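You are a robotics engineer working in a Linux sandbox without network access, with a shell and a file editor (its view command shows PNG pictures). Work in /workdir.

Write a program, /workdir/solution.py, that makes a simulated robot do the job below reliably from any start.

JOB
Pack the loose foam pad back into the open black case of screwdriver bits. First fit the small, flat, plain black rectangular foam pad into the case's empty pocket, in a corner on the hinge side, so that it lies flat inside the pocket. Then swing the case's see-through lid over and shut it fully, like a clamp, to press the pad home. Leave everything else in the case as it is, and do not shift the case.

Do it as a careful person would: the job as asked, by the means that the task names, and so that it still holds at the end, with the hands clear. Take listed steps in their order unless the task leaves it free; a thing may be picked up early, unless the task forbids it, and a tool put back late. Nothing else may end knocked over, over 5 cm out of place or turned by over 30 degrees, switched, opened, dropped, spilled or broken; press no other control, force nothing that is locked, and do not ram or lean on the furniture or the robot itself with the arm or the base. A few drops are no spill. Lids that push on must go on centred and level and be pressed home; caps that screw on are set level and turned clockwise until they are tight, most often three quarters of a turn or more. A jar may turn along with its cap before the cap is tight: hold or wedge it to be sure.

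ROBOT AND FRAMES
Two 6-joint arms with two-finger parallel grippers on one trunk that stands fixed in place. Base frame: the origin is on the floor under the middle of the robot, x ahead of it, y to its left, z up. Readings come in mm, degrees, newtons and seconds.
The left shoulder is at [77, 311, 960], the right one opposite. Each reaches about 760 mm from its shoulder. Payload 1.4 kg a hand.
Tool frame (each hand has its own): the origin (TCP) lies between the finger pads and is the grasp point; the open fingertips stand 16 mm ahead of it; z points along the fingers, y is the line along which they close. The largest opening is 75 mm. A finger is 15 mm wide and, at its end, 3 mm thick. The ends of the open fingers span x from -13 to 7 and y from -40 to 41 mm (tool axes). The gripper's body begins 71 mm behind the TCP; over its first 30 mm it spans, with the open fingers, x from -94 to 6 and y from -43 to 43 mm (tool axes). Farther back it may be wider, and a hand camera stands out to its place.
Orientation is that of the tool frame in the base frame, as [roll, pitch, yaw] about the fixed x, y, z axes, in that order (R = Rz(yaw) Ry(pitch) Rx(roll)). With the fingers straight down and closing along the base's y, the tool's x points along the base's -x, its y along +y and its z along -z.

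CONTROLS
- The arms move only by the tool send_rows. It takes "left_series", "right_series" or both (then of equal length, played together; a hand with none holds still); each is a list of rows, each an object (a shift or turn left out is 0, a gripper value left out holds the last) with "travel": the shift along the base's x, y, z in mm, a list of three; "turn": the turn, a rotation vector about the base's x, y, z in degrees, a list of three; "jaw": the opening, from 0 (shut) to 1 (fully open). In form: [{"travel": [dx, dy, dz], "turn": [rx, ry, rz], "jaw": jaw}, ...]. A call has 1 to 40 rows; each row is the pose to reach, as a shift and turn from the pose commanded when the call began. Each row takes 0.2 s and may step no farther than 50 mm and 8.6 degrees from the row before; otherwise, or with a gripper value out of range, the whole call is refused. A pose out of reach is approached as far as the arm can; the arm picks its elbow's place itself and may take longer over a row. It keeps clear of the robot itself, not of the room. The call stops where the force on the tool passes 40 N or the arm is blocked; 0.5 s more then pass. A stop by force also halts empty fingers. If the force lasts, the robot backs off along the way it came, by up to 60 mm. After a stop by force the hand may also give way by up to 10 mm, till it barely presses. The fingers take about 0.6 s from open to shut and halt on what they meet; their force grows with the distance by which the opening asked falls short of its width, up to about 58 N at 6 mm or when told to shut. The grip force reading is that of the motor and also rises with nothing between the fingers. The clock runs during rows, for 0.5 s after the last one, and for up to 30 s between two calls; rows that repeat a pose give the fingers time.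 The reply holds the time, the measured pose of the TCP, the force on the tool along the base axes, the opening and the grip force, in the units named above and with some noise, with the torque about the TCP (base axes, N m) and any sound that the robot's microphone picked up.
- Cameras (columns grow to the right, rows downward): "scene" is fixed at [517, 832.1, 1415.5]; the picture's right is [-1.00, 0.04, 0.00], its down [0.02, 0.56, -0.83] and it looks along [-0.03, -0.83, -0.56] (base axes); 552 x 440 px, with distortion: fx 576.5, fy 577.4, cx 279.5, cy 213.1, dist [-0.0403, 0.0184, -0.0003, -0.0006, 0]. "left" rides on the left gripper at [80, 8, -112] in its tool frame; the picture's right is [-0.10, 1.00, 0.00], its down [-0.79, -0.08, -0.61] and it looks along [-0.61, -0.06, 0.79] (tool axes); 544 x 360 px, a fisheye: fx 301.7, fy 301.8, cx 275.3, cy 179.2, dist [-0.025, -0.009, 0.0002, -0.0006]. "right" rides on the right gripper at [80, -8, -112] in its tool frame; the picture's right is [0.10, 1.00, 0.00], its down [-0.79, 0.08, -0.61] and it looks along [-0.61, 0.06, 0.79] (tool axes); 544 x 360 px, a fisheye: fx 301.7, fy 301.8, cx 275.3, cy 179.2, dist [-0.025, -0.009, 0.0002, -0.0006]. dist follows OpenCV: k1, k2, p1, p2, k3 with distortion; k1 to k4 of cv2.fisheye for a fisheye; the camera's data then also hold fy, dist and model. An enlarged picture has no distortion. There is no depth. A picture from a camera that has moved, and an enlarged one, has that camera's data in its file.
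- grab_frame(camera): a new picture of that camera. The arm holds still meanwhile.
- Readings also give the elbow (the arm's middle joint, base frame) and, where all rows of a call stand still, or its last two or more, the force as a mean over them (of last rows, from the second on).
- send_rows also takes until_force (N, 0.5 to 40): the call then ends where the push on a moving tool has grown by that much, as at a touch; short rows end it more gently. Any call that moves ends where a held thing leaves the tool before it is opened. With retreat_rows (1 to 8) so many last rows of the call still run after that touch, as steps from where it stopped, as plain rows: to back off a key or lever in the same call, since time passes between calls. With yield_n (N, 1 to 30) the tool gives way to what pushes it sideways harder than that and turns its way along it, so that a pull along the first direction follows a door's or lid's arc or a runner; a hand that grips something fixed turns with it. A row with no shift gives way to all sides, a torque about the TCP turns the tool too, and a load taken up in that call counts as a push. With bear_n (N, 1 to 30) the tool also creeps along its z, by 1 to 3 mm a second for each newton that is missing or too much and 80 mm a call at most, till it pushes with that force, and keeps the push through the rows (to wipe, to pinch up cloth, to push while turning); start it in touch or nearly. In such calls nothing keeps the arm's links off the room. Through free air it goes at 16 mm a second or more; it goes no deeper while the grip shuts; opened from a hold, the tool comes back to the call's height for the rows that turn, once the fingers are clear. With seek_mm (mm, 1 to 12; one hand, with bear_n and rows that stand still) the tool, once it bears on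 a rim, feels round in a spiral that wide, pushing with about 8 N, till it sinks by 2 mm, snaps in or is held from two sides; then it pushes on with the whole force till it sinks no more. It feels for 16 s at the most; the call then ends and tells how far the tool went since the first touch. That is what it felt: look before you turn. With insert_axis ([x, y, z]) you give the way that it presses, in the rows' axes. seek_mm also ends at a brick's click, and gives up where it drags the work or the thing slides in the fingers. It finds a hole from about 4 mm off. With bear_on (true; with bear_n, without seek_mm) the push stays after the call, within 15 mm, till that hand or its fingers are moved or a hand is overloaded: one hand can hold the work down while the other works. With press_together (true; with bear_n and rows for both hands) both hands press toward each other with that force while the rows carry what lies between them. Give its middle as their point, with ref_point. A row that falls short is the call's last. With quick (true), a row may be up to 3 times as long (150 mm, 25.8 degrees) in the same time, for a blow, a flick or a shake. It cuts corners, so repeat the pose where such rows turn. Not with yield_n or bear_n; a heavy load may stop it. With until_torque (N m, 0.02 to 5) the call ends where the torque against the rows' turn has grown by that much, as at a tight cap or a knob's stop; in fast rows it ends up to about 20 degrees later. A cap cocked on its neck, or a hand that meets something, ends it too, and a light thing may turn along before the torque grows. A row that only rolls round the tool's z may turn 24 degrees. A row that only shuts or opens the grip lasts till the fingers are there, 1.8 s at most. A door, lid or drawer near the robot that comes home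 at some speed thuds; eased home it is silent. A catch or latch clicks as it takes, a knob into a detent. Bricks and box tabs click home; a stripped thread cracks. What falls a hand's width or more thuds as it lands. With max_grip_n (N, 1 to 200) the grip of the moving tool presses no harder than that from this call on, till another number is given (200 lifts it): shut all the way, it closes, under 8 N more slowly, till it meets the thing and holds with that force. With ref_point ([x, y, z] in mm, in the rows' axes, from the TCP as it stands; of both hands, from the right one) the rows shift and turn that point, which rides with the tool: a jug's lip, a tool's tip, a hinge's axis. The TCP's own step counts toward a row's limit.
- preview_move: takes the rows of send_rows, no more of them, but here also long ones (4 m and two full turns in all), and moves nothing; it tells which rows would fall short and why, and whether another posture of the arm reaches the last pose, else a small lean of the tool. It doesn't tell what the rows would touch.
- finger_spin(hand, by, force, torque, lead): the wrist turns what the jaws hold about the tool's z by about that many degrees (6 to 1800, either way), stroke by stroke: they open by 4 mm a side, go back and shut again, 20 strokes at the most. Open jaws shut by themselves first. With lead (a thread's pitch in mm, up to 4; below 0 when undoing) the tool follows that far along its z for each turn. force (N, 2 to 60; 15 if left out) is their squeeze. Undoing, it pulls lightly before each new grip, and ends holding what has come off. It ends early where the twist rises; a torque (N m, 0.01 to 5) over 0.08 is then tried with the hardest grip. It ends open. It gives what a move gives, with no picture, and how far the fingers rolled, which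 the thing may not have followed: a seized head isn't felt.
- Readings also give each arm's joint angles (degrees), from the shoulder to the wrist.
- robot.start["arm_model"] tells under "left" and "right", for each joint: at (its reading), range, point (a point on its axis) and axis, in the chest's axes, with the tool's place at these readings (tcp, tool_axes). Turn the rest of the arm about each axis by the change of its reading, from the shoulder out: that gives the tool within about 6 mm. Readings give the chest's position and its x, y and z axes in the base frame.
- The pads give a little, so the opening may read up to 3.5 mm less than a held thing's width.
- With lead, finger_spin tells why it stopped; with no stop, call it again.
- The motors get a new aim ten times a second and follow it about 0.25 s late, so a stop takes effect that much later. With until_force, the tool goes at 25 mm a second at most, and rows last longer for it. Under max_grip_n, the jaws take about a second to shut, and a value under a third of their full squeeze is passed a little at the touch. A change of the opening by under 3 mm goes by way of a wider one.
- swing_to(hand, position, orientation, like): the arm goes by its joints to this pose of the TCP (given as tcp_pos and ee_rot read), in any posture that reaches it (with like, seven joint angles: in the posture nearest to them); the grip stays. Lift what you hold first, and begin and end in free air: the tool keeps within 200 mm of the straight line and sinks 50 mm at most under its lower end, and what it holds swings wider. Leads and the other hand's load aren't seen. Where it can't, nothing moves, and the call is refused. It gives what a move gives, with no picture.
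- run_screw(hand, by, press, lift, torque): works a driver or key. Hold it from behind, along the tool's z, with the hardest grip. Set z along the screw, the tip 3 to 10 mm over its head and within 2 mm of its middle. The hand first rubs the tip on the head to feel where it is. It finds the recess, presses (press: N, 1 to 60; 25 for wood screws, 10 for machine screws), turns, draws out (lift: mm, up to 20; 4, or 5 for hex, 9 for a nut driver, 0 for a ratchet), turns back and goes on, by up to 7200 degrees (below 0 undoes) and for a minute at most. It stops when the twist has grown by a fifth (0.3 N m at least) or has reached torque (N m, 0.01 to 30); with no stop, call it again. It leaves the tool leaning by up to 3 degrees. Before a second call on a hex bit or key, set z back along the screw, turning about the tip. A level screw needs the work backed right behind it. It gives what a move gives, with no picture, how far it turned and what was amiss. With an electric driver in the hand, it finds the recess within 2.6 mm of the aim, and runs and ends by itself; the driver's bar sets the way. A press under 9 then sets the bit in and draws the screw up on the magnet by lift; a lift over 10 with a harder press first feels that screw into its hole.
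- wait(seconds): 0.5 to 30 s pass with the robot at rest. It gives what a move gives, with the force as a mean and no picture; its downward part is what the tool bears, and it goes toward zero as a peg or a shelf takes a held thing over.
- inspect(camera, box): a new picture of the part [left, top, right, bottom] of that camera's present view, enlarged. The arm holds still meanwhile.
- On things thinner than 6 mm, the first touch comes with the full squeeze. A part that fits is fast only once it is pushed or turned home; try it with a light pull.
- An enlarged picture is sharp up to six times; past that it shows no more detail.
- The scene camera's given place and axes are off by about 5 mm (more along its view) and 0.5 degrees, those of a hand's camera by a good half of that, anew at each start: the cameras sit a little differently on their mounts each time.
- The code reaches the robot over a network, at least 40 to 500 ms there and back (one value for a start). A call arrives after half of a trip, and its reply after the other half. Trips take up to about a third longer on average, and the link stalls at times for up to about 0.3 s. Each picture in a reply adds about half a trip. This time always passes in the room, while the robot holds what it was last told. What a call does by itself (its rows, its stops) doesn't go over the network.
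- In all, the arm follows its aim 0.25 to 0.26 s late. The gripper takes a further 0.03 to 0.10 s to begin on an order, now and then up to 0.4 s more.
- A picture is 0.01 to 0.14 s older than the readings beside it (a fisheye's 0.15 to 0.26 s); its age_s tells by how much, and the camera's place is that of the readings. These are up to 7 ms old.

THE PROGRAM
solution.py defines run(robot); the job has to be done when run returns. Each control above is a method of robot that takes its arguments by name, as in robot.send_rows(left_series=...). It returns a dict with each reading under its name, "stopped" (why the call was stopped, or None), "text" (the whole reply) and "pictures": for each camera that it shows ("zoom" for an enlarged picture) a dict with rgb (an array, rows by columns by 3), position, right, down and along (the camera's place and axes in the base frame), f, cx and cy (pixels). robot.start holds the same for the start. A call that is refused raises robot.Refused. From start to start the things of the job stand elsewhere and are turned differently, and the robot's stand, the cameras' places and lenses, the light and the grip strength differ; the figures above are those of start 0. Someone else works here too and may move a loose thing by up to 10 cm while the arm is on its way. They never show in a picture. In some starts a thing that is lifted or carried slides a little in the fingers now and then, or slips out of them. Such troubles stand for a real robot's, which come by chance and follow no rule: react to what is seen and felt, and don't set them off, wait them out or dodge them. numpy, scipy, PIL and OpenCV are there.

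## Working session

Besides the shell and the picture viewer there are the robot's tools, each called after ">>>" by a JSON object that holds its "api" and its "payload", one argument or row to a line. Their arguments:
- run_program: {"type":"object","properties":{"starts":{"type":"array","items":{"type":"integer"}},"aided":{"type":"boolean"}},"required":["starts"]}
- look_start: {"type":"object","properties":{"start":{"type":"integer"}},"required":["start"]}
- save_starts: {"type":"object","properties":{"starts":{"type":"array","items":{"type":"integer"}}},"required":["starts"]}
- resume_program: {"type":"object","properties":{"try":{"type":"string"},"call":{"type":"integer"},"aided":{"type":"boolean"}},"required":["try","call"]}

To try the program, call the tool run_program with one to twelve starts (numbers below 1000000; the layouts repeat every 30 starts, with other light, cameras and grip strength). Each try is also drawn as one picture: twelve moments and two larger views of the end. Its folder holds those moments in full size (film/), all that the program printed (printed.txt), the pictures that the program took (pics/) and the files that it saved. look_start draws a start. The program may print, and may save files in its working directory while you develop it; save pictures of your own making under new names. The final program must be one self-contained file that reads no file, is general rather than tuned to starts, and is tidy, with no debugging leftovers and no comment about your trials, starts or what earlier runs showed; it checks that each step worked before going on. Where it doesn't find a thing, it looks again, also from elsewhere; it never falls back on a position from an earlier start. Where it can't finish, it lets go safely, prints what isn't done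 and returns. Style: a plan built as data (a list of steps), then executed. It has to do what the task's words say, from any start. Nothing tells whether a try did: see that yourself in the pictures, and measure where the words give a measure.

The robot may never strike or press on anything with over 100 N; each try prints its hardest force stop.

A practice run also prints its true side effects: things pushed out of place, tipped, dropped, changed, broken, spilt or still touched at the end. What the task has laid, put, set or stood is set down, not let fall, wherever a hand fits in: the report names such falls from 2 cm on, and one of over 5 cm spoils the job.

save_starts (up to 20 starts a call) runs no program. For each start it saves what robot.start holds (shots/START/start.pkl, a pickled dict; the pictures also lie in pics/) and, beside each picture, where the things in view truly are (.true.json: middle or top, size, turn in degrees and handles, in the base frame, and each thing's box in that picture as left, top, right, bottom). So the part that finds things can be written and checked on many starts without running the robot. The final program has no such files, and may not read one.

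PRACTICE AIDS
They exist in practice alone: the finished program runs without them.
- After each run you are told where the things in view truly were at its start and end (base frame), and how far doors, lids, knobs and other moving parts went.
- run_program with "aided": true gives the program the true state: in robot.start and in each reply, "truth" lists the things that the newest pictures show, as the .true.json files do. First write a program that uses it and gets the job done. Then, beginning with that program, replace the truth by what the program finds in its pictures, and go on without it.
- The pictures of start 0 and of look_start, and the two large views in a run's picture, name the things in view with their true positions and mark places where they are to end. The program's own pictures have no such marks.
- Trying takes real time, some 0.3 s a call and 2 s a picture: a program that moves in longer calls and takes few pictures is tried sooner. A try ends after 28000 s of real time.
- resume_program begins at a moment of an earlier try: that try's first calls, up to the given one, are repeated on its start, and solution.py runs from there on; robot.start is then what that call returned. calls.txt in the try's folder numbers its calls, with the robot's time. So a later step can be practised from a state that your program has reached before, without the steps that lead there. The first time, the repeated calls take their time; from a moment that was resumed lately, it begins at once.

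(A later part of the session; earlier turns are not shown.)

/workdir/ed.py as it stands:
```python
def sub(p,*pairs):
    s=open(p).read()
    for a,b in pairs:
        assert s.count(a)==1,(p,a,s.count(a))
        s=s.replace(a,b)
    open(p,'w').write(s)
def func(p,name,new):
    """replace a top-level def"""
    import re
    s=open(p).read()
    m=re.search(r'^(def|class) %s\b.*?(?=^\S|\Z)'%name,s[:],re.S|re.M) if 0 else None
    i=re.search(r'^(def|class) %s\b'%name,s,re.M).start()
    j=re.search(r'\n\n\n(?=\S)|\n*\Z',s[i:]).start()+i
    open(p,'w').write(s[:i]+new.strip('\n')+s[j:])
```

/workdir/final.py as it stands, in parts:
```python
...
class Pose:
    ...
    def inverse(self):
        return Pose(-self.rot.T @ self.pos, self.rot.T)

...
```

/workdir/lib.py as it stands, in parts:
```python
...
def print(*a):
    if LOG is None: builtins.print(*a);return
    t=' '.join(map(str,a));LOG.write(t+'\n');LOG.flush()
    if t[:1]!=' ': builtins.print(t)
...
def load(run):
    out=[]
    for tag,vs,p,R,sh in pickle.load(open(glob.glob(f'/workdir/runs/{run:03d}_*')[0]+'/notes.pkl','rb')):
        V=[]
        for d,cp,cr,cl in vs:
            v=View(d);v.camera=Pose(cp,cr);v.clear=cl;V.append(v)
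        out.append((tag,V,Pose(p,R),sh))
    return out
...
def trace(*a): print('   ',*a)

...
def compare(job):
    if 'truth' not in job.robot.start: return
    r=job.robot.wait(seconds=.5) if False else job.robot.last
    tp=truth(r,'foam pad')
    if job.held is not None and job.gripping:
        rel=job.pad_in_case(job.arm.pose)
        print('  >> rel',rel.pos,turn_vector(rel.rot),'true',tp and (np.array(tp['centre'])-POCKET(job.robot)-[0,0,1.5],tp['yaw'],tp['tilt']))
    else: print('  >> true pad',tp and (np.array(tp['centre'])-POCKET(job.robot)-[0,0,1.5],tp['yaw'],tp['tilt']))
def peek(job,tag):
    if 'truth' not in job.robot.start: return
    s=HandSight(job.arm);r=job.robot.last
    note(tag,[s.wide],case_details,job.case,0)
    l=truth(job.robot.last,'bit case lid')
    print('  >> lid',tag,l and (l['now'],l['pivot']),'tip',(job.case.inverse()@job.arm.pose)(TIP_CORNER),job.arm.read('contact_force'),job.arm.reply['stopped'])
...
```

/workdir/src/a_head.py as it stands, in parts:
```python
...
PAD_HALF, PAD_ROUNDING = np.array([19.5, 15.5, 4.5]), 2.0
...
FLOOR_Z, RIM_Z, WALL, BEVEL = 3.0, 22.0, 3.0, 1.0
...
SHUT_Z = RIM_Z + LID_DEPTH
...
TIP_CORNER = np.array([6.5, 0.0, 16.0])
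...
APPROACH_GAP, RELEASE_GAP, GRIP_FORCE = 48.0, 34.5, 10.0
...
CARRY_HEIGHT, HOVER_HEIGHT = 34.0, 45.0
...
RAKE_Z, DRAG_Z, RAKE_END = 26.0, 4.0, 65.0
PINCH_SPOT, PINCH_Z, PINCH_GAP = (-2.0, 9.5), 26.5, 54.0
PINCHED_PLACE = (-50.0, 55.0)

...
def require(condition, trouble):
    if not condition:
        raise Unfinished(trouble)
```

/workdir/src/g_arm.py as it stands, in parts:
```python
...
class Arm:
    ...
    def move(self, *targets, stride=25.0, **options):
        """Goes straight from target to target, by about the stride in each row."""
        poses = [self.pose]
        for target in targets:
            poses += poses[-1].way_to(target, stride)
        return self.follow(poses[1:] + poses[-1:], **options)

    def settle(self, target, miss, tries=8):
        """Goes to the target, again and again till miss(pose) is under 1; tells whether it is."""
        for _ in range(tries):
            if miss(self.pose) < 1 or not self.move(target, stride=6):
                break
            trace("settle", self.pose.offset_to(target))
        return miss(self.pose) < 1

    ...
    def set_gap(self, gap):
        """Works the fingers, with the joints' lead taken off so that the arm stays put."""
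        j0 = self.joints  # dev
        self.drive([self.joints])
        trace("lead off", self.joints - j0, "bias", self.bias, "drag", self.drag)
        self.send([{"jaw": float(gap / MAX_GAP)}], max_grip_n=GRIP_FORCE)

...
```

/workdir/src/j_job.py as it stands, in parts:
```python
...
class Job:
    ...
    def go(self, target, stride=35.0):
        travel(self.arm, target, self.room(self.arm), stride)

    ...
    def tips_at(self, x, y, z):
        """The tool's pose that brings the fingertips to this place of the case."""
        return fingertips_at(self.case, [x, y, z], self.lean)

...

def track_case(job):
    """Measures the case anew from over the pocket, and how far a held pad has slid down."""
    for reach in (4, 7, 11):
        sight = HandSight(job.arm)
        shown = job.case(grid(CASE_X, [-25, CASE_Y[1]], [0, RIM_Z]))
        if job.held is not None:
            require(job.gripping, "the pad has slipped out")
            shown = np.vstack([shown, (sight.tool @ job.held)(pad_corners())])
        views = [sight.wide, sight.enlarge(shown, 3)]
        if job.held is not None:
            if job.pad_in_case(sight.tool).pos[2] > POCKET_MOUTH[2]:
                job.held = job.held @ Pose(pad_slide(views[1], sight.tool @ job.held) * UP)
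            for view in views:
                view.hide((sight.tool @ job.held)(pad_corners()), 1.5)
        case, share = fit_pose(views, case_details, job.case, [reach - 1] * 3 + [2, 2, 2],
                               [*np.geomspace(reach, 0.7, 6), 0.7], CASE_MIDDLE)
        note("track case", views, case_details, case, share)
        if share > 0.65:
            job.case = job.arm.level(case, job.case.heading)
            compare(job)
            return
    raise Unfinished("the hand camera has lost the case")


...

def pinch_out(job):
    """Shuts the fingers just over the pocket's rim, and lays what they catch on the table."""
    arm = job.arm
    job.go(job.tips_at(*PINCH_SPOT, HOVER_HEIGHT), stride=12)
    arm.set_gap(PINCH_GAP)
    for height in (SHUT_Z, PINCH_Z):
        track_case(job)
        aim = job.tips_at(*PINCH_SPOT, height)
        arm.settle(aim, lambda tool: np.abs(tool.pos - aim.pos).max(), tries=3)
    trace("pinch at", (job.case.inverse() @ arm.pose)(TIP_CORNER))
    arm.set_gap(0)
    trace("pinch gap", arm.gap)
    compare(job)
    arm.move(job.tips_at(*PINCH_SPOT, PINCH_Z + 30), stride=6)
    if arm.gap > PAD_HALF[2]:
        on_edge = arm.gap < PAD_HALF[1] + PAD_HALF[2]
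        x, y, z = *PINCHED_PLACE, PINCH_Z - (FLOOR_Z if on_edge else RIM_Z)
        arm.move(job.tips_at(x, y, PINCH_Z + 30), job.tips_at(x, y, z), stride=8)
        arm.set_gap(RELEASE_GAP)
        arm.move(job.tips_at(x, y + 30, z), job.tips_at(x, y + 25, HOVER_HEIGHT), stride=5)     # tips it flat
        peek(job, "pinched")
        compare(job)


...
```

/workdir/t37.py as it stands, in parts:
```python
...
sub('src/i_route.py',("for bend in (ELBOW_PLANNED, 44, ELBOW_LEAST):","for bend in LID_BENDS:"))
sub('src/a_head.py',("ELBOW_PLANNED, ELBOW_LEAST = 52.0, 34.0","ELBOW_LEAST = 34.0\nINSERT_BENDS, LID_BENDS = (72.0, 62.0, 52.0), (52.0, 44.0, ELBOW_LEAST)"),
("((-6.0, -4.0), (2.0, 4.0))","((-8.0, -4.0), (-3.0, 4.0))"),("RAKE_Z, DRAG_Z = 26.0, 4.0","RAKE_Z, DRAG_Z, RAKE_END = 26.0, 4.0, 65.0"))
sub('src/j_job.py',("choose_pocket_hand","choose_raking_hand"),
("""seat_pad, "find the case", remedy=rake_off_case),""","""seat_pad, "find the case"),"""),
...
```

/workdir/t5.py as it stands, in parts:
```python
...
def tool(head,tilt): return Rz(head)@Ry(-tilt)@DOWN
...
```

>>> {"api": "run_program", "payload": {
  "starts": [39,33,57,41,43,44,46,49],
  "aided": true
}}

```text
start 39: the program ran to its end; ended at 325 s after 231 calls; force stops 0; side effects: none; picture: runs/039_start39/film.png
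truly, at the start (base frame, mm): foam pad middle [468.0, 124.0, 724.0], turned -86.0 degrees; bit case pocket top [542.0, -90.0, 723.0], turned -90.0 degrees; bit case lid middle [607.0, -150.0, 778.0], turned to 123.8 degrees (shut 0.0, open 180.0); small opening pick middle [490.0, -89.0, 733.0], turned -90.0 degrees; bit case middle [521.0, -160.0, 731.0], turned -90.0 degrees; bit magnetiser middle [497.0, -90.0, 727.0], turned -90.0 degrees; power adapter middle [625.0, -150.0, 749.0], turned 0.0 degrees
truly, at the end (base frame, mm): foam pad middle [541.0, -90.0, 727.0], turned -90.0 degrees; bit case pocket top [542.0, -90.0, 723.0], turned -90.0 degrees; bit case lid middle [518.0, -150.0, 753.0], turned to -0.0 degrees (shut 0.0, open 180.0); blue brush middle [370.0, 513.0, 723.0], turned -82.0 degrees; plastic spudger middle [410.0, 510.0, 722.0], turned -94.0 degrees; alcohol pad middle [490.0, 500.0, 734.0], turned -90.0 degrees; flat bit middle [483.0, -221.0, 737.0], turned -90.0 degrees; flat bit middle [483.0, -213.0, 737.0], turned -90.0 degrees; flat bit middle [495.0, -221.0, 737.0], turned -90.0 degrees; square bit middle [483.0, -205.0, 737.0], turned -90.0 degrees; flat bit middle [495.0, -213.0, 737.0], turned -90.0 degrees; square bit middle [483.0, -197.0, 737.0], turned -90.0 degrees; flat bit middle [507.0, -221.0, 737.0], turned -90.0 degrees; square bit middle [495.0, -205.0, 737.0], turned -90.0 degrees; flat bit middle [507.0, -213.0, 737.0], turned -90.0 degrees; square bit middle [483.0, -189.0, 737.0], turned -90.0 degrees
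truly, parts that move: bit case lid turns from 0 (shut) to 180 (open) degrees: 123.8 at the start, -0 to 124 on the way, -0 at the end
drop at [-2, 15, 0]
dropped (array([ 0.,  7., 18.]), -90.0, 49)
lower the pad into the pocket: dropped on purpose
bring the pad to the case: the pad has slipped out
find the pad: no camera shows the pad
feel that the pad lies flat: the pad does not lie flat in the pocket

start 33: the program ran to its end; ended at 880 s after 506 calls; force stops 0; side effects: none; picture: runs/039_start33/film.png
truly, at the start (base frame, mm): foam pad middle [485.0, 139.0, 724.0], turned 109.0 degrees; bit case pocket top [492.0, -90.0, 723.0], turned -90.0 degrees; bit case lid middle [557.0, -150.0, 778.0], turned to 123.8 degrees (shut 0.0, open 180.0); blue brush middle [320.0, 513.0, 723.0], turned -82.0 degrees; plastic spudger middle [360.0, 510.0, 722.0], turned -94.0 degrees; small opening pick middle [440.0, -89.0, 733.0], turned -90.0 degrees; bit magnetiser middle [447.0, -90.0, 727.0], turned -90.0 degrees; alcohol pad middle [440.0, 500.0, 734.0], turned -90.0 degrees; bit case middle [471.0, -160.0, 731.0], turned -90.0 degrees; power adapter middle [575.0, -150.0, 749.0], turned 0.0 degrees; microfibre cloth middle [374.0, 698.0, 721.0]
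truly, at the end (base frame, mm): foam pad middle [483.0, -93.0, 737.0], turned 90.0 degrees; bit case pocket top [490.0, -94.0, 723.0], turned -90.0 degrees; bit case lid middle [556.0, -153.0, 777.0], turned to 126.0 degrees (shut 0.0, open 180.0); blue brush middle [320.0, 513.0, 723.0], turned -82.0 degrees; plastic spudger middle [360.0, 510.0, 722.0], turned -94.0 degrees; alcohol pad middle [440.0, 500.0, 734.0], turned -90.0 degrees; flat bit middle [431.0, -225.0, 737.0], turned -90.0 degrees; flat bit middle [431.0, -217.0, 737.0], turned -90.0 degrees; flat bit middle [443.0, -225.0, 737.0], turned -90.0 degrees; square bit middle [431.0, -208.0, 737.0], turned -90.0 degrees; flat bit middle [443.0, -217.0, 737.0], turned -90.0 degrees; square bit middle [431.0, -201.0, 737.0], turned -90.0 degrees; square bit middle [443.0, -208.0, 737.0], turned -90.0 degrees; flat bit middle [455.0, -216.0, 737.0], turned -90.0 degrees; square bit middle [431.0, -192.0, 737.0], turned -90.0 degrees; square bit middle [443.0, -200.0, 737.0], turned -90.0 degrees
truly, parts that move: bit case lid turns from 0 (shut) to 180 (open) degrees: 123.8 at the start, 123.8 to 126 on the way, 126 at the end; near controller right stick turns from -22 (shut) to 22 (open) degrees: -0 at the start, -0 to -0 on the way, -0 at the end
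drop at [-5, 4, 0]
grip the pad: the pad is not where it should be
dropped (array([-3., -3., 16.]), 89.0, 29)
lower the pad into the pocket: dropped on purpose
bring the pad to the case: the pad has slipped out
find the pad: no camera shows the pad
feel that the pad lies flat: the pad does not lie flat in the pocket
find the pad: no camera shows the pad
feel that the pad lies flat: the pad does not lie flat in the pocket
find the pad: no camera shows the pad
feel that the pad lies flat: the pad does not lie flat in the pocket
find the pad: no camera shows the pad
feel that the pad lies flat: the hand camera has lost the case
find the pad: no camera shows the pad
feel that the pad lies flat: the pad does not lie flat in the pocket
Not done: find the case; find the pad; find room to grip the pad; reach for the pad; grip the pad; bring the pad to the case; lower the pad into the pocket; let go of the pad; feel that the pad lies flat; look at the case afresh; swing the lid over; shut the lid fully

start 57: the program ran to its end; ended at 1205 s after 610 calls; force stops 0; side effects: none; picture: runs/039_start57/film.png
truly, at the start (base frame, mm): foam pad middle [505.0, 161.0, 724.0], turned -118.0 degrees; bit case pocket top [542.0, -40.0, 723.0], turned -90.0 degrees; bit case lid middle [607.0, -100.0, 778.0], turned to 123.8 degrees (shut 0.0, open 180.0); blue brush middle [370.0, 563.0, 723.0], turned -82.0 degrees; plastic spudger middle [410.0, 560.0, 722.0], turned -94.0 degrees; alcohol pad middle [490.0, 550.0, 734.0], turned -90.0 degrees; bit case middle [521.0, -110.0, 731.0], turned -90.0 degrees; small opening pick middle [490.0, -39.0, 733.0], turned -90.0 degrees; bit magnetiser middle [497.0, -40.0, 727.0], turned -90.0 degrees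; microfibre cloth middle [424.0, 748.0, 721.0]; power adapter middle [625.0, -100.0, 749.0], turned 0.0 degrees
truly, at the end (base frame, mm): foam pad middle [528.0, -32.0, 746.0], turned -135.0 degrees; bit case pocket top [542.0, -41.0, 723.0], turned -90.0 degrees; bit case lid middle [606.0, -101.0, 778.0], turned to 124.0 degrees (shut 0.0, open 180.0); blue brush middle [370.0, 563.0, 723.0], turned -82.0 degrees; plastic spudger middle [410.0, 560.0, 722.0], turned -94.0 degrees; alcohol pad middle [490.0, 550.0, 734.0], turned -90.0 degrees; bit case middle [521.0, -111.0, 731.0], turned -90.0 degrees
truly, parts that move: bit case lid turns from 0 (shut) to 180 (open) degrees: 123.8 at the start, 123.8 to 124 on the way, 124 at the end
drop at [0, 6, 0]
dropped (array([-14.,   8.,  26.]), -135.0, 2)
lower the pad into the pocket: dropped on purpose
bring the pad to the case: the pad has slipped out
find the pad: no camera shows the pad
find the pad: the hand camera has lost the case
find the pad: no camera shows the pad
find the pad: the hand camera has lost the case
find the pad: no camera shows the pad
find the pad: the hand camera has lost the case
find the pad: no camera shows the pad
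find the pad: the hand camera has lost the case
find the pad: no camera shows the pad
find the pad: the hand camera has lost the case
find the pad: no camera shows the pad
find the pad: the hand camera has lost the case
find the pad: no camera shows the pad
find the pad: the hand camera has lost the case
find the pad: no camera shows the pad
find the pad: the hand camera has lost the case
find the pad: no camera shows the pad
find the pad: the hand camera has lost the case
find the pad: no camera shows the pad
find the pad: the hand camera has lost the case
find the pad: no camera shows the pad
find the pad: the hand camera has lost the case
Not done: find the case; find the pad; find room to grip the pad; reach for the pad; grip the pad; bring the pad to the case; lower the pad into the pocket; let go of the pad; feel that the pad lies flat; look at the case afresh; swing the lid over; shut the lid fully

start 41: the program ran to its end; ended at 732 s after 414 calls; force stops 0; side effects: none; picture: runs/039_start41/film.png
truly, at the start (base frame, mm): foam pad middle [459.0, 183.0, 724.0], turned -20.0 degrees; bit case pocket top [542.0, -40.0, 723.0], turned -90.0 degrees; bit case lid middle [607.0, -100.0, 778.0], turned to 123.8 degrees (shut 0.0, open 180.0); blue brush middle [370.0, 563.0, 723.0], turned -82.0 degrees; plastic spudger middle [410.0, 560.0, 722.0], turned -94.0 degrees; alcohol pad middle [490.0, 550.0, 734.0], turned -90.0 degrees; bit case middle [521.0, -110.0, 731.0], turned -90.0 degrees; small opening pick middle [490.0, -39.0, 733.0], turned -90.0 degrees; bit magnetiser middle [497.0, -40.0, 727.0], turned -90.0 degrees; power adapter middle [625.0, -100.0, 749.0], turned 0.0 degrees; microfibre cloth middle [424.0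, 748.0, 721.0]
truly, at the end (base frame, mm): foam pad middle [542.0, -36.0, 727.0], turned -91.0 degrees; bit case pocket top [543.0, -37.0, 723.0], turned -90.0 degrees; bit case lid middle [519.0, -97.0, 753.0], turned to -0.0 degrees (shut 0.0, open 180.0); blue brush middle [370.0, 563.0, 723.0], turned -82.0 degrees; plastic spudger middle [410.0, 560.0, 722.0], turned -94.0 degrees; alcohol pad middle [490.0, 550.0, 734.0], turned -90.0 degrees; flat bit middle [483.0, -167.0, 737.0], turned -90.0 degrees; flat bit middle [483.0, -159.0, 737.0], turned -90.0 degrees; flat bit middle [496.0, -168.0, 737.0], turned -90.0 degrees; square bit middle [483.0, -151.0, 737.0], turned -90.0 degrees; flat bit middle [496.0, -160.0, 737.0], turned -90.0 degrees; flat bit middle [508.0, -168.0, 737.0], turned -90.0 degrees; square bit middle [483.0, -143.0, 737.0], turned -90.0 degrees; square bit middle [496.0, -152.0, 737.0], turned -90.0 degrees; flat bit middle [508.0, -160.0, 737.0], turned -90.0 degrees; flat bit middle [520.0, -168.0, 737.0], turned -90.0 degrees
truly, parts that move: bit case lid turns from 0 (shut) to 180 (open) degrees: 123.8 at the start, -0 to 123.8 on the way, -0 at the end
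drop at [0, 11, 0]
dropped (array([ 1.,  5., 17.]), -90.0, 44)
lower the pad into the pocket: dropped on purpose
bring the pad to the case: the pad has slipped out
find the pad: no camera shows the pad
feel that the pad lies flat: the pad does not lie flat in the pocket
find the pad: no camera shows the pad
feel that the pad lies flat: the pad does not lie flat in the pocket
find the pad: no camera shows the pad
feel that the pad lies flat: the pad does not lie flat in the pocket

start 43: the program ran to its end; ended at 262 s after 181 calls; force stops 0; side effects: none; picture: runs/039_start43/film.png
truly, at the start (base frame, mm): foam pad middle [589.0, 187.0, 724.0], turned -49.0 degrees; bit case pocket top [592.0, 10.0, 723.0], turned -90.0 degrees; bit case lid middle [657.0, -50.0, 778.0], turned to 123.8 degrees (shut 0.0, open 180.0); blue brush middle [420.0, 613.0, 723.0], turned -82.0 degrees; plastic spudger middle [460.0, 610.0, 722.0], turned -94.0 degrees; alcohol pad middle [540.0, 600.0, 734.0], turned -90.0 degrees; small opening pick middle [540.0, 11.0, 733.0], turned -90.0 degrees; bit magnetiser middle [547.0, 10.0, 727.0], turned -90.0 degrees; bit case middle [571.0, -60.0, 731.0], turned -90.0 degrees
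truly, at the end (base frame, mm): foam pad middle [592.0, 11.0, 727.0], turned -90.0 degrees; bit case pocket top [593.0, 10.0, 723.0], turned -90.0 degrees; bit case lid middle [569.0, -50.0, 753.0], turned to -0.0 degrees (shut 0.0, open 180.0); blue brush middle [420.0, 613.0, 723.0], turned -82.0 degrees; plastic spudger middle [460.0, 610.0, 722.0], turned -94.0 degrees; alcohol pad middle [540.0, 600.0, 734.0], turned -90.0 degrees; flat bit middle [533.0, -120.0, 737.0], turned -90.0 degrees; flat bit middle [533.0, -112.0, 737.0], turned -90.0 degrees; flat bit middle [545.0, -120.0, 737.0], turned -90.0 degrees; square bit middle [533.0, -104.0, 737.0], turned -90.0 degrees; laptop battery middle [430.0, -740.0, 728.0], turned -89.0 degrees; flat bit middle [545.0, -112.0, 737.0], turned -90.0 degrees
truly, parts that move: bit case lid turns from 0 (shut) to 180 (open) degrees: 123.8 at the start, -0 to 123.8 on the way, -0 at the end; near controller right stick turns from -22 (shut) to 22 (open) degrees: -0 at the start, -0 to -0 on the way, -0 at the end; near controller left stick turns from -22 (shut) to 22 (open) degrees: -0 at the start, -0 to -0 on the way, -0 at the end
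drop at [1, -9, 0]
lower the pad into the pocket: the pad has slipped out
bring the pad to the case: the pad has slipped out
lower the pad into the pocket: the hand was stopped on its way
bring the pad to the case: the pad has slipped out

start 44: the program ran to its end; ended at 1090 s after 534 calls; force stops 0; side effects: none; picture: runs/039_start44/film.png
truly, at the start (base frame, mm): foam pad middle [394.0, 152.0, 724.0], turned 153.0 degrees; bit case pocket top [492.0, -40.0, 723.0], turned -90.0 degrees; bit case lid middle [557.0, -100.0, 778.0], turned to 123.8 degrees (shut 0.0, open 180.0); small opening pick middle [440.0, -39.0, 733.0], turned -90.0 degrees; bit magnetiser middle [447.0, -40.0, 727.0], turned -90.0 degrees; bit case middle [471.0, -110.0, 731.0], turned -90.0 degrees; power adapter middle [575.0, -100.0, 749.0], turned 0.0 degrees
truly, at the end (base frame, mm): foam pad middle [479.0, -40.0, 738.0], turned 91.0 degrees; bit case pocket top [489.0, -40.0, 723.0], turned -89.0 degrees; bit case lid middle [555.0, -99.0, 777.0], turned to 126.2 degrees (shut 0.0, open 180.0); blue brush middle [320.0, 563.0, 723.0], turned -82.0 degrees; plastic spudger middle [360.0, 560.0, 722.0], turned -94.0 degrees; alcohol pad middle [440.0, 550.0, 734.0], turned -90.0 degrees; flat bit middle [431.0, -171.0, 737.0], turned -89.0 degrees; flat bit middle [443.0, -171.0, 737.0], turned -89.0 degrees; flat bit middle [431.0, -163.0, 737.0], turned -89.0 degrees; flat bit middle [443.0, -163.0, 737.0], turned -89.0 degrees; flat bit middle [456.0, -171.0, 737.0], turned -89.0 degrees; square bit middle [431.0, -155.0, 737.0], turned -89.0 degrees; square bit middle [443.0, -155.0, 737.0], turned -89.0 degrees; square bit middle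 [431.0, -147.0, 737.0], turned -89.0 degrees; square bit middle [455.0, -155.0, 737.0], turned -89.0 degrees; square bit middle [443.0, -147.0, 737.0], turned -89.0 degrees
truly, parts that move: bit case lid turns from 0 (shut) to 180 (open) degrees: 123.8 at the start, 123.6 to 126.2 on the way, 126.2 at the end
drop at [-4, 0, 0]
dropped (array([-5., -2., 25.]), 90.0, 0)
lower the pad into the pocket: dropped on purpose
bring the pad to the case: the pad has slipped out
find the pad: no camera shows the pad
find the pad: the hand camera has lost the case
find the pad: no camera shows the pad
feel that the pad lies flat: the pad does not lie flat in the pocket
find the pad: no camera shows the pad
feel that the pad lies flat: the pad does not lie flat in the pocket
find the pad: no camera shows the pad
feel that the pad lies flat: the pad does not lie flat in the pocket
find the pad: no camera shows the pad
feel that the pad lies flat: the pad does not lie flat in the pocket
find the pad: no camera shows the pad
feel that the pad lies flat: the pad does not lie flat in the pocket
Not done: find the case; find the pad; find room to grip the pad; reach for the pad; grip the pad; bring the pad to the case; lower the pad into the pocket; let go of the pad; feel that the pad lies flat; look at the case afresh; swing the lid over; shut the lid fully

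start 46: the program ran to its end; ended at 324 s after 204 calls; force stops 0; side effects: none; picture: runs/039_start46/film.png
truly, at the start (base frame, mm): foam pad middle [557.0, 39.0, 724.0], turned 73.0 degrees; bit case pocket top [592.0, -90.0, 723.0], turned -90.0 degrees; bit case lid middle [657.0, -150.0, 778.0], turned to 123.8 degrees (shut 0.0, open 180.0); small opening pick middle [540.0, -89.0, 733.0], turned -90.0 degrees; bit magnetiser middle [547.0, -90.0, 727.0], turned -90.0 degrees; cross bit middle [533.0, -117.0, 737.0], turned -90.0 degrees; square bit middle [533.0, -189.0, 737.0], turned -90.0 degrees; hex bit middle [533.0, -181.0, 737.0], turned -90.0 degrees; square bit middle [533.0, -197.0, 737.0], turned -90.0 degrees; hex bit middle [533.0, -173.0, 737.0], turned -90.0 degrees; square bit middle [533.0, -205.0, 737.0], turned -90.0 degrees; hex bit middle [533.0, -165.0, 737.0], turned -90.0 degrees; star bit middle [533.0, -157.0, 737.0], turned -90.0 degrees; flat bit middle [533.0, -221.0, 737.0], turned -90.0 degrees; star bit middle [533.0, -149.0, 737.0], turned -90.0 degrees; cross bit middle [545.0, -125.0, 737.0], turned -90.0 degrees
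truly, at the end (base frame, mm): foam pad middle [593.0, -91.0, 727.0], turned 90.0 degrees; bit case pocket top [592.0, -90.0, 723.0], turned -90.0 degrees; bit case lid middle [568.0, -150.0, 753.0], turned to -0.0 degrees (shut 0.0, open 180.0); blue brush middle [420.0, 513.0, 723.0], turned -82.0 degrees; plastic spudger middle [460.0, 510.0, 722.0], turned -94.0 degrees; alcohol pad middle [540.0, 500.0, 734.0], turned -90.0 degrees; flat bit middle [533.0, -221.0, 737.0], turned -90.0 degrees; flat bit middle [533.0, -213.0, 737.0], turned -90.0 degrees; flat bit middle [545.0, -221.0, 737.0], turned -90.0 degrees; square bit middle [533.0, -205.0, 737.0], turned -90.0 degrees; flat bit middle [545.0, -213.0, 737.0], turned -90.0 degrees; square bit middle [533.0, -197.0, 737.0], turned -90.0 degrees; square bit middle [545.0, -205.0, 737.0], turned -90.0 degrees; flat bit middle [557.0, -221.0, 737.0], turned -90.0 degrees; square bit middle [533.0, -189.0, 737.0], turned -90.0 degrees; flat bit middle [557.0, -213.0, 737.0], turned -90.0 degrees
truly, parts that move: bit case lid turns from 0 (shut) to 180 (open) degrees: 123.8 at the start, -0 to 124.1 on the way, -0 at the end
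drop at [0, 0, 0]
grip the pad: the pad is not where it should be
bring the pad to the case: the pad needs another grip
dropped (array([ 1., -1.,  7.]), 90.0, 0)
lower the pad into the pocket: dropped on purpose
bring the pad to the case: the pad has slipped out
find the pad: no camera shows the pad

start 49: the program ran to its end; ended at 251 s after 169 calls; force stops 0; side effects: none; picture: runs/039_start49/film.png
truly, at the start (base frame, mm): foam pad middle [478.0, 260.0, 724.0], turned 80.0 degrees; bit case pocket top [492.0, 10.0, 723.0], turned -90.0 degrees; bit case lid middle [557.0, -50.0, 778.0], turned to 123.8 degrees (shut 0.0, open 180.0); bit case middle [471.0, -60.0, 731.0], turned -90.0 degrees; small opening pick middle [440.0, 11.0, 733.0], turned -90.0 degrees; bit magnetiser middle [447.0, 10.0, 727.0], turned -90.0 degrees; power adapter middle [575.0, -50.0, 749.0], turned 0.0 degrees
truly, at the end (base frame, mm): foam pad middle [493.0, 9.0, 727.0], turned 90.0 degrees; bit case pocket top [493.0, 10.0, 723.0], turned -90.0 degrees; bit case lid middle [469.0, -50.0, 753.0], turned to -0.0 degrees (shut 0.0, open 180.0); blue brush middle [320.0, 613.0, 723.0], turned -82.0 degrees; plastic spudger middle [360.0, 610.0, 722.0], turned -94.0 degrees; alcohol pad middle [440.0, 600.0, 734.0], turned -90.0 degrees; flat bit middle [433.0, -121.0, 737.0], turned -90.0 degrees; flat bit middle [445.0, -121.0, 737.0], turned -90.0 degrees; flat bit middle [433.0, -113.0, 737.0], turned -90.0 degrees; flat bit middle [458.0, -121.0, 737.0], turned -90.0 degrees; flat bit middle [445.0, -113.0, 737.0], turned -90.0 degrees; square bit middle [433.0, -105.0, 737.0], turned -90.0 degrees; flat bit middle [470.0, -121.0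, 737.0], turned -90.0 degrees; flat bit middle [458.0, -113.0, 737.0], turned -90.0 degrees; square bit middle [445.0, -105.0, 737.0], turned -90.0 degrees; square bit middle [433.0, -97.0, 737.0], turned -90.0 degrees
truly, parts that move: bit case lid turns from 0 (shut) to 180 (open) degrees: 123.8 at the start, -0 to 123.8 on the way, -0 at the end
drop at [0, -5, 0]
dropped (array([-2., -3., 25.]), 90.0, 0)
lower the pad into the pocket: dropped on purpose
bring the pad to the case: the pad has slipped out
find the pad: no camera shows the pad
```

```bash
cd /workdir; for s in 39 33 57 41 44 49 43; do echo "# $s"; grep -E '!!|^dropped|pinch|seat tips|true pad|leaning|lost' runs/039_start$s/log.txt | sed -n '1,34p' | sed 's/array//g; s/ pos.*//' | tr -s ' ' | cut -c1-200 | uniq | paste -sd'|' ; done
```

```text
# 39
dropped (([ 0., 7., 18.]), -90.0, 49)| leaning 0.8223883| >> true pad (([ 0. , 7. , 13.5]), -90.0, 49)| pinch at [-1.38 9.46 26.25]| pinch gap 9.0| >> true pad (([ 1. , 2. , 14.5]), -91.0, 76)| pinched| >> lid pinched (124.0, [569.0, -150.0, 742.0]) tip [-51.1 79.57 42.95] [ 1.8 1.3 -2.3] None| >> true pad (([-46. , 68. , -0.5]), -91.0, 0)| seat tips at [-12.96 -6.54 8.71]| >> true pad (([-46. , 68. , -0.5]), -91.0, 0)| seat tips at [-7.51 0.23 8.55]| >> true pad (([-1. , 0. , 2.5]), -90.0, 0)| seat tips at [-9.95 -5.09 12.99]| >> true pad (([-1. , 0. , 2.5]), -90.0, 0)| seat tips at [-4.45 1.63 13.44]| !! send_rows None ['heard: click'] t 319.0 [([439.7, -161.8, 788.8], 35.6)] {'name': 'foam pad', 'centre': [541.0, -90.0, 727.0], 'size': [31.0, 39.0, 9.0], 'yaw': -90.0, 'tilt': 0, 'foot_top_z': [72
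# 33
dropped (([-3., -3., 16.]), 89.0, 29)| leaning 0.55061764| >> true pad (([-3. , -3. , 11.5]), 89.0, 29)| pinch at [-3.02 9.62 26.28]| pinch gap 0.0| >> true pad (([-3. , -3. , 11.5]), 89.0, 29)| seat tips at [-3.26 -2.08 23.93]| >> true pad (([-3. , -3. , 11.5]), 90.0, 29)| seat tips at [ 7.7 6.17 17.51]| leaning 0.56216294| >> true pad (([-3. , -3. , 11.5]), 90.0, 29)| pinch at [-1.51 9.37 26.65]| pinch gap 0.2| >> true pad (([-3. , -3. , 11.5]), 90.0, 29)| seat tips at [-2.56 -2.89 23.93]| >> true pad (([-4. , -3. , 11.5]), 90.0, 29)| seat tips at [ 8.8 6.44 16.69]| leaning 0.5369358| >> true pad (([-4. , -3. , 11.5]), 90.0, 29)| pinch at [-1.62 10.22 27.47]| pinch gap 0.2| >> true pad (([-4. , -3. , 11.5]), 90.0, 29)| seat tips at [ 4.16 -1.55 19.72]| >> true pad (([-4. , -3. , 11.5]), 90.0, 29)| seat tips at [ 9.03 6.8 16.23]
# 57
dropped (([-14., 8., 26.]), -135.0, 2)| leaning 0.840737|find the pad: the hand camera has lost the case| leaning 0.82109094|find the pad: the hand camera has lost the case| leaning 0.8194136|find the pad: the hand camera has lost the case| leaning 0.80469567|find the pad: the hand camera has lost the case| leaning 0.8204199|find the pad: the hand camera has lost the case| leaning 0.76003206|find the pad: the hand camera has lost the case| leaning 0.7883996|find the pad: the hand camera has lost the case| leaning 0.8375098|find the pad: the hand camera has lost the case| leaning 0.8319176|find the pad: the hand camera has lost the case| leaning 0.81854844|find the pad: the hand camera has lost the case| leaning 0.8185466|find the pad: the hand camera has lost the case
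# 41
dropped (([ 1., 5., 17.]), -90.0, 44)| leaning 0.8659085| >> true pad (([ 1. , 5. , 12.5]), -90.0, 44)| pinch at [-1.34 10.29 27.36]| pinch gap 0.0| >> true pad (([ 2. , 2. , 11.5]), -90.0, 39)| >> true pad (([ 2. , 3. , 11.5]), -90.0, 40)| seat tips at [-6.95 -9.17 15.62]| >> true pad (([ 2. , 3. , 11.5]), -90.0, 40)| seat tips at [-0.15 -0.04 23.09]| leaning 0.87342703| >> true pad (([ 2. , 3. , 11.5]), -90.0, 40)| pinch at [-1.62 10.37 26.33]| pinch gap 0.0| >> true pad (([ 2. , 3. , 11.5]), -90.0, 39)| >> true pad (([ 2. , 3. , 11.5]), -90.0, 40)| seat tips at [ -6.92 -10.57 14.16]| >> true pad (([ 2. , 4. , 11.5]), -90.0, 40)| seat tips at [-0.4 -6.06 17.47]| >> true pad (([ 2. , -4. , 14.5]), -96.0, 78)| seat tips at [-11.26 -12.03 7.6 ]| >> true pad (([ 1. , 4. , 14.5]), -101.0, 59)| seat tips at [-4.64 -8.22 13.07]| leaning 0.8693052| >> true pad (([ 1. , 4. , 14.5]), -101.0, 58)| pinch at [-2.19 9.73 26.36]| pinch gap 13.0| >> true pad (([ 2. , 4. , 14.5]), -101.0, 59)| pinched
# 44
dropped (([-5., -2., 25.]), 90.0, 0)| leaning 0.7556789| >> true pad (([-5. , -2. , 20.5]), 90.0, 0)|find the pad: the hand camera has lost the case| leaning 0.7409943| >> true pad (([-5. , -2. , 20.5]), 90.0, 0)| pinch at [-0.98 10.81 31.07]| pinch gap 0.0| >> true pad (([-4. , 0. , 12.5]), 93.0, 30)| >> true pad (([-5. , 0. , 12.5]), 94.0, 32)| seat tips at [ 6.43 0.3 18.03]| >> true pad (([-5. , 0. , 12.5]), 93.0, 32)| seat tips at [ 9.59 5.29 15.83]| >> true pad (([-6. , 0. , 12.5]), 92.0, 31)| seat tips at [-1.19 2.31 22.51]| >> true pad (([-6. , 0. , 12.5]), 92.0, 32)| seat tips at [ 9.34 6.68 15.48]| leaning 0.7861736| >> true pad (([-6. , 0. , 12.5]), 92.0, 32)| pinch at [-3.59 8.63 25.13]| pinch gap 0.1| >> true pad (([-6. , 0. , 12.5]), 92.0, 32)| >> true pad (([-6. ,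 0. , 12.5]), 91.0, 31)| seat tips at [-2.18 -2.37 22.4 ]| >> true pad (([-7. , 0. , 12.5]), 91.0, 32)| seat tips at [ 5.55 9.17 17.5 ]| leaning 0.75172466| >> true pad (([-7. , 0. , 12.5]), 91.0, 32)| pinch at [-2.39 10.04 26.15]
# 49
dropped (([-2., -3., 25.]), 90.0, 0)| leaning 0.9078745| >> true pad (([-2. , -3. , 20.5]), 90.0, 0)| pinch at [ 0.38 6.63 31.97]| pinch gap 0.2| >> true pad (([ 1. , -1. , 2.5]), 90.0, 0)| seat tips at [-10.25 -2.52 14.57]| >> true pad (([ 1. , -1. , 2.5]), 90.0, 0)| seat tips at [-6.34 3.04 14.72]| !! send_rows None ['heard: click'] t 244.4 [([389.9, -59.7, 787.6], 36.2)] {'name': 'foam pad', 'centre': [493.0, 9.0, 727.0], 'size': [31.0, 39.0, 9.0], 'yaw': 90.0, 'tilt': 0, 'foot_top_z': [723.0,
# 43
 !! send_rows stopped in row 8 (left hand): the held thing left the tool; the commanded| !! send_rows stopped in row 5 (left hand): the held thing left the tool; the commanded| >> true pad (([-1. , 1. , 2.5]), -90.0, 0)| seat tips at [-6.93 -4.06 13.1 ]| >> true pad (([-1. , 1. , 2.5]), -90.0, 0)| seat tips at [-4.48 1.6 13.39]| !! send_rows None ['heard: click'] t 255.6 [([489.2, -55.1, 799.3], 36.1)] {'name': 'foam pad', 'centre': [592.0, 11.0, 727.0], 'size': [31.0, 39.0, 9.0], 'yaw': -90.0, 'tilt': 0, 'foot_top_z': [723.
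```

```bash
cd /workdir; for s in 57 44 33; do grep -B3 'lost the case' runs/039_start$s/log.txt | grep 'track case' | head -6; grep -B8 'lost the case' runs/039_start$s/log.txt | grep ' case \[' | head -1;  done; python - <<'E'
import pickle
for s in (57,44):
    N=[(n[0],n[4]) for n in pickle.load(open(f'/workdir/runs/039_start{s}/notes.pkl','rb'))]
    print([(i,round(n[1],2)) for i,n in enumerate(N) if 'track case' in n[0]][:14])
E
```

```text
  track case pos [544.06 -38.4  721.02] rot [-0.34 -0.52] hd 1.5 share 0.57
  track case pos [544.8  -38.89 720.11] rot [-0.6  -0.28] hd 1.2 share 0.58
  track case pos [544.93 -38.98 719.88] rot [-0.66 -0.3 ] hd 1.2 share 0.57
  track case pos [544.64 -39.04 721.1 ] rot [-0.37 -0.83] hd 1.6 share 0.57
  track case pos [544.98 -39.18 720.77] rot [-0.45 -0.75] hd 1.5 share 0.59
  track case pos [545.05 -39.22 720.64] rot [-0.49 -0.72] hd 1.4 share 0.59
    case [542.76 -35.02 722.86] skew [-1.83 -0.34  3.32]
  track case pos [489.81 -32.83 723.9 ] rot [-0.2   0.12] hd 0.2 share 0.62
  track case pos [489.84 -32.88 723.86] rot [-0.21  0.16] hd 0.2 share 0.63
  track case pos [489.85 -32.81 723.95] rot [-0.21  0.16] hd 0.2 share 0.63
  track case pos [490.54 -95.14 716.14] rot [-0.08  0.47] hd 0.2 share 0.64
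  track case pos [490.51 -95.09 716.13] rot [-0.09  0.47] hd 0.2 share 0.64
  track case pos [ 479.91 -100.51  731.08] rot [-0.28 -0.93] hd -0.1 share 0.50
[(12, 0.81), (13, 0.87), (33, 0.57), (34, 0.58), (35, 0.57), (54, 0.57), (55, 0.59), (56, 0.59), (77, 0.58), (78, 0.59), (79, 0.6), (99, 0.58), (100, 0.56), (101, 0.57)]
[(15, 0.8), (16, 0.93), (36, 0.66), (37, 0.62), (38, 0.63), (39, 0.63), (57, 0.62), (58, 0.66), (59, 0.65), (60, 0.77), (61, 0.85), (62, 0.85), (63, 0.78), (64, 0.81)]
```

```bash
cd /workdir; python - <<'E'
from ed import *
sub('src/a_head.py',
 ("PINCH_SPOT, PINCH_Z, PINCH_GAP = (-2.0, 9.5), 26.5, 54.0\n","PINCH_XS, PINCH_Y, PINCH_Z, PINCH_GAP = (-16.0, -23.0, 7.0), 9.5, 24.7, 54.0\n"))
sub('src/j_job.py',
 ("def track_case(job):","def track_case(job, least_share=0.65):"),
 ("        if share > 0.65:\n","        if share > least_share:\n"),
 ("    else:\n        pinch_out(job)","    elif any(pinch(job, x) for x in PINCH_XS):\n        lay_pinched_down(job)"))
func('src/j_job.py','pinch_out','''
def pinch(job, x):
    """Shuts the fingers just over the pocket's rim and lifts them; tells whether they hold the pad."""
    arm = job.arm
    job.go(job.tips_at(x, PINCH_Y, HOVER_HEIGHT), stride=12)
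    arm.set_gap(PINCH_GAP)
    track_case(job, 0.5)
    for height in (SHUT_Z, PINCH_Z):
        aim = job.tips_at(x, PINCH_Y, height)
        arm.settle(aim, lambda tool: np.abs(tool.pos - aim.pos).max(), tries=3)
        track_case(job, 0.5)
    trace("pinch at", (job.case.inverse() @ arm.pose)(TIP_CORNER))
    require(job.tip_height > RIM_Z + 1, "the fingers are too low to shut over the rim")
    arm.set_gap(0)
    trace("pinch gap", arm.gap)
    arm.move(job.tips_at(x, PINCH_Y, PINCH_Z + 30), stride=6)
    return arm.gap > PAD_HALF[2]


def lay_pinched_down(job):
    """Sets the pinched pad down beside the case, and tips it over in case it stands on edge."""
    arm, (x, y) = job.arm, PINCHED_PLACE
    z = PINCH_Z - (FLOOR_Z if arm.gap < PAD_HALF[1] + PAD_HALF[2] else RIM_Z - 2)
    arm.move(job.tips_at(x, y, PINCH_Z + 30), job.tips_at(x, y, z), stride=8)
    arm.set_gap(RELEASE_GAP)
    arm.move(job.tips_at(x, y + 30, z), job.tips_at(x, y + 25, HOVER_HEIGHT), stride=5)
    peek(job, "pinched")
    compare(job)
''')
E
echo '[[0,-5,0],[0,6,0],[-5,4,0],[0,11,0],[-2,15,0],[-6,-2,0],[-4,0,0],[1,-9,0],[5,0,0],[-3,8,0]]' > drops.json; rm -f locks/*; python -c "import lib"
```

```text
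(no output)
```

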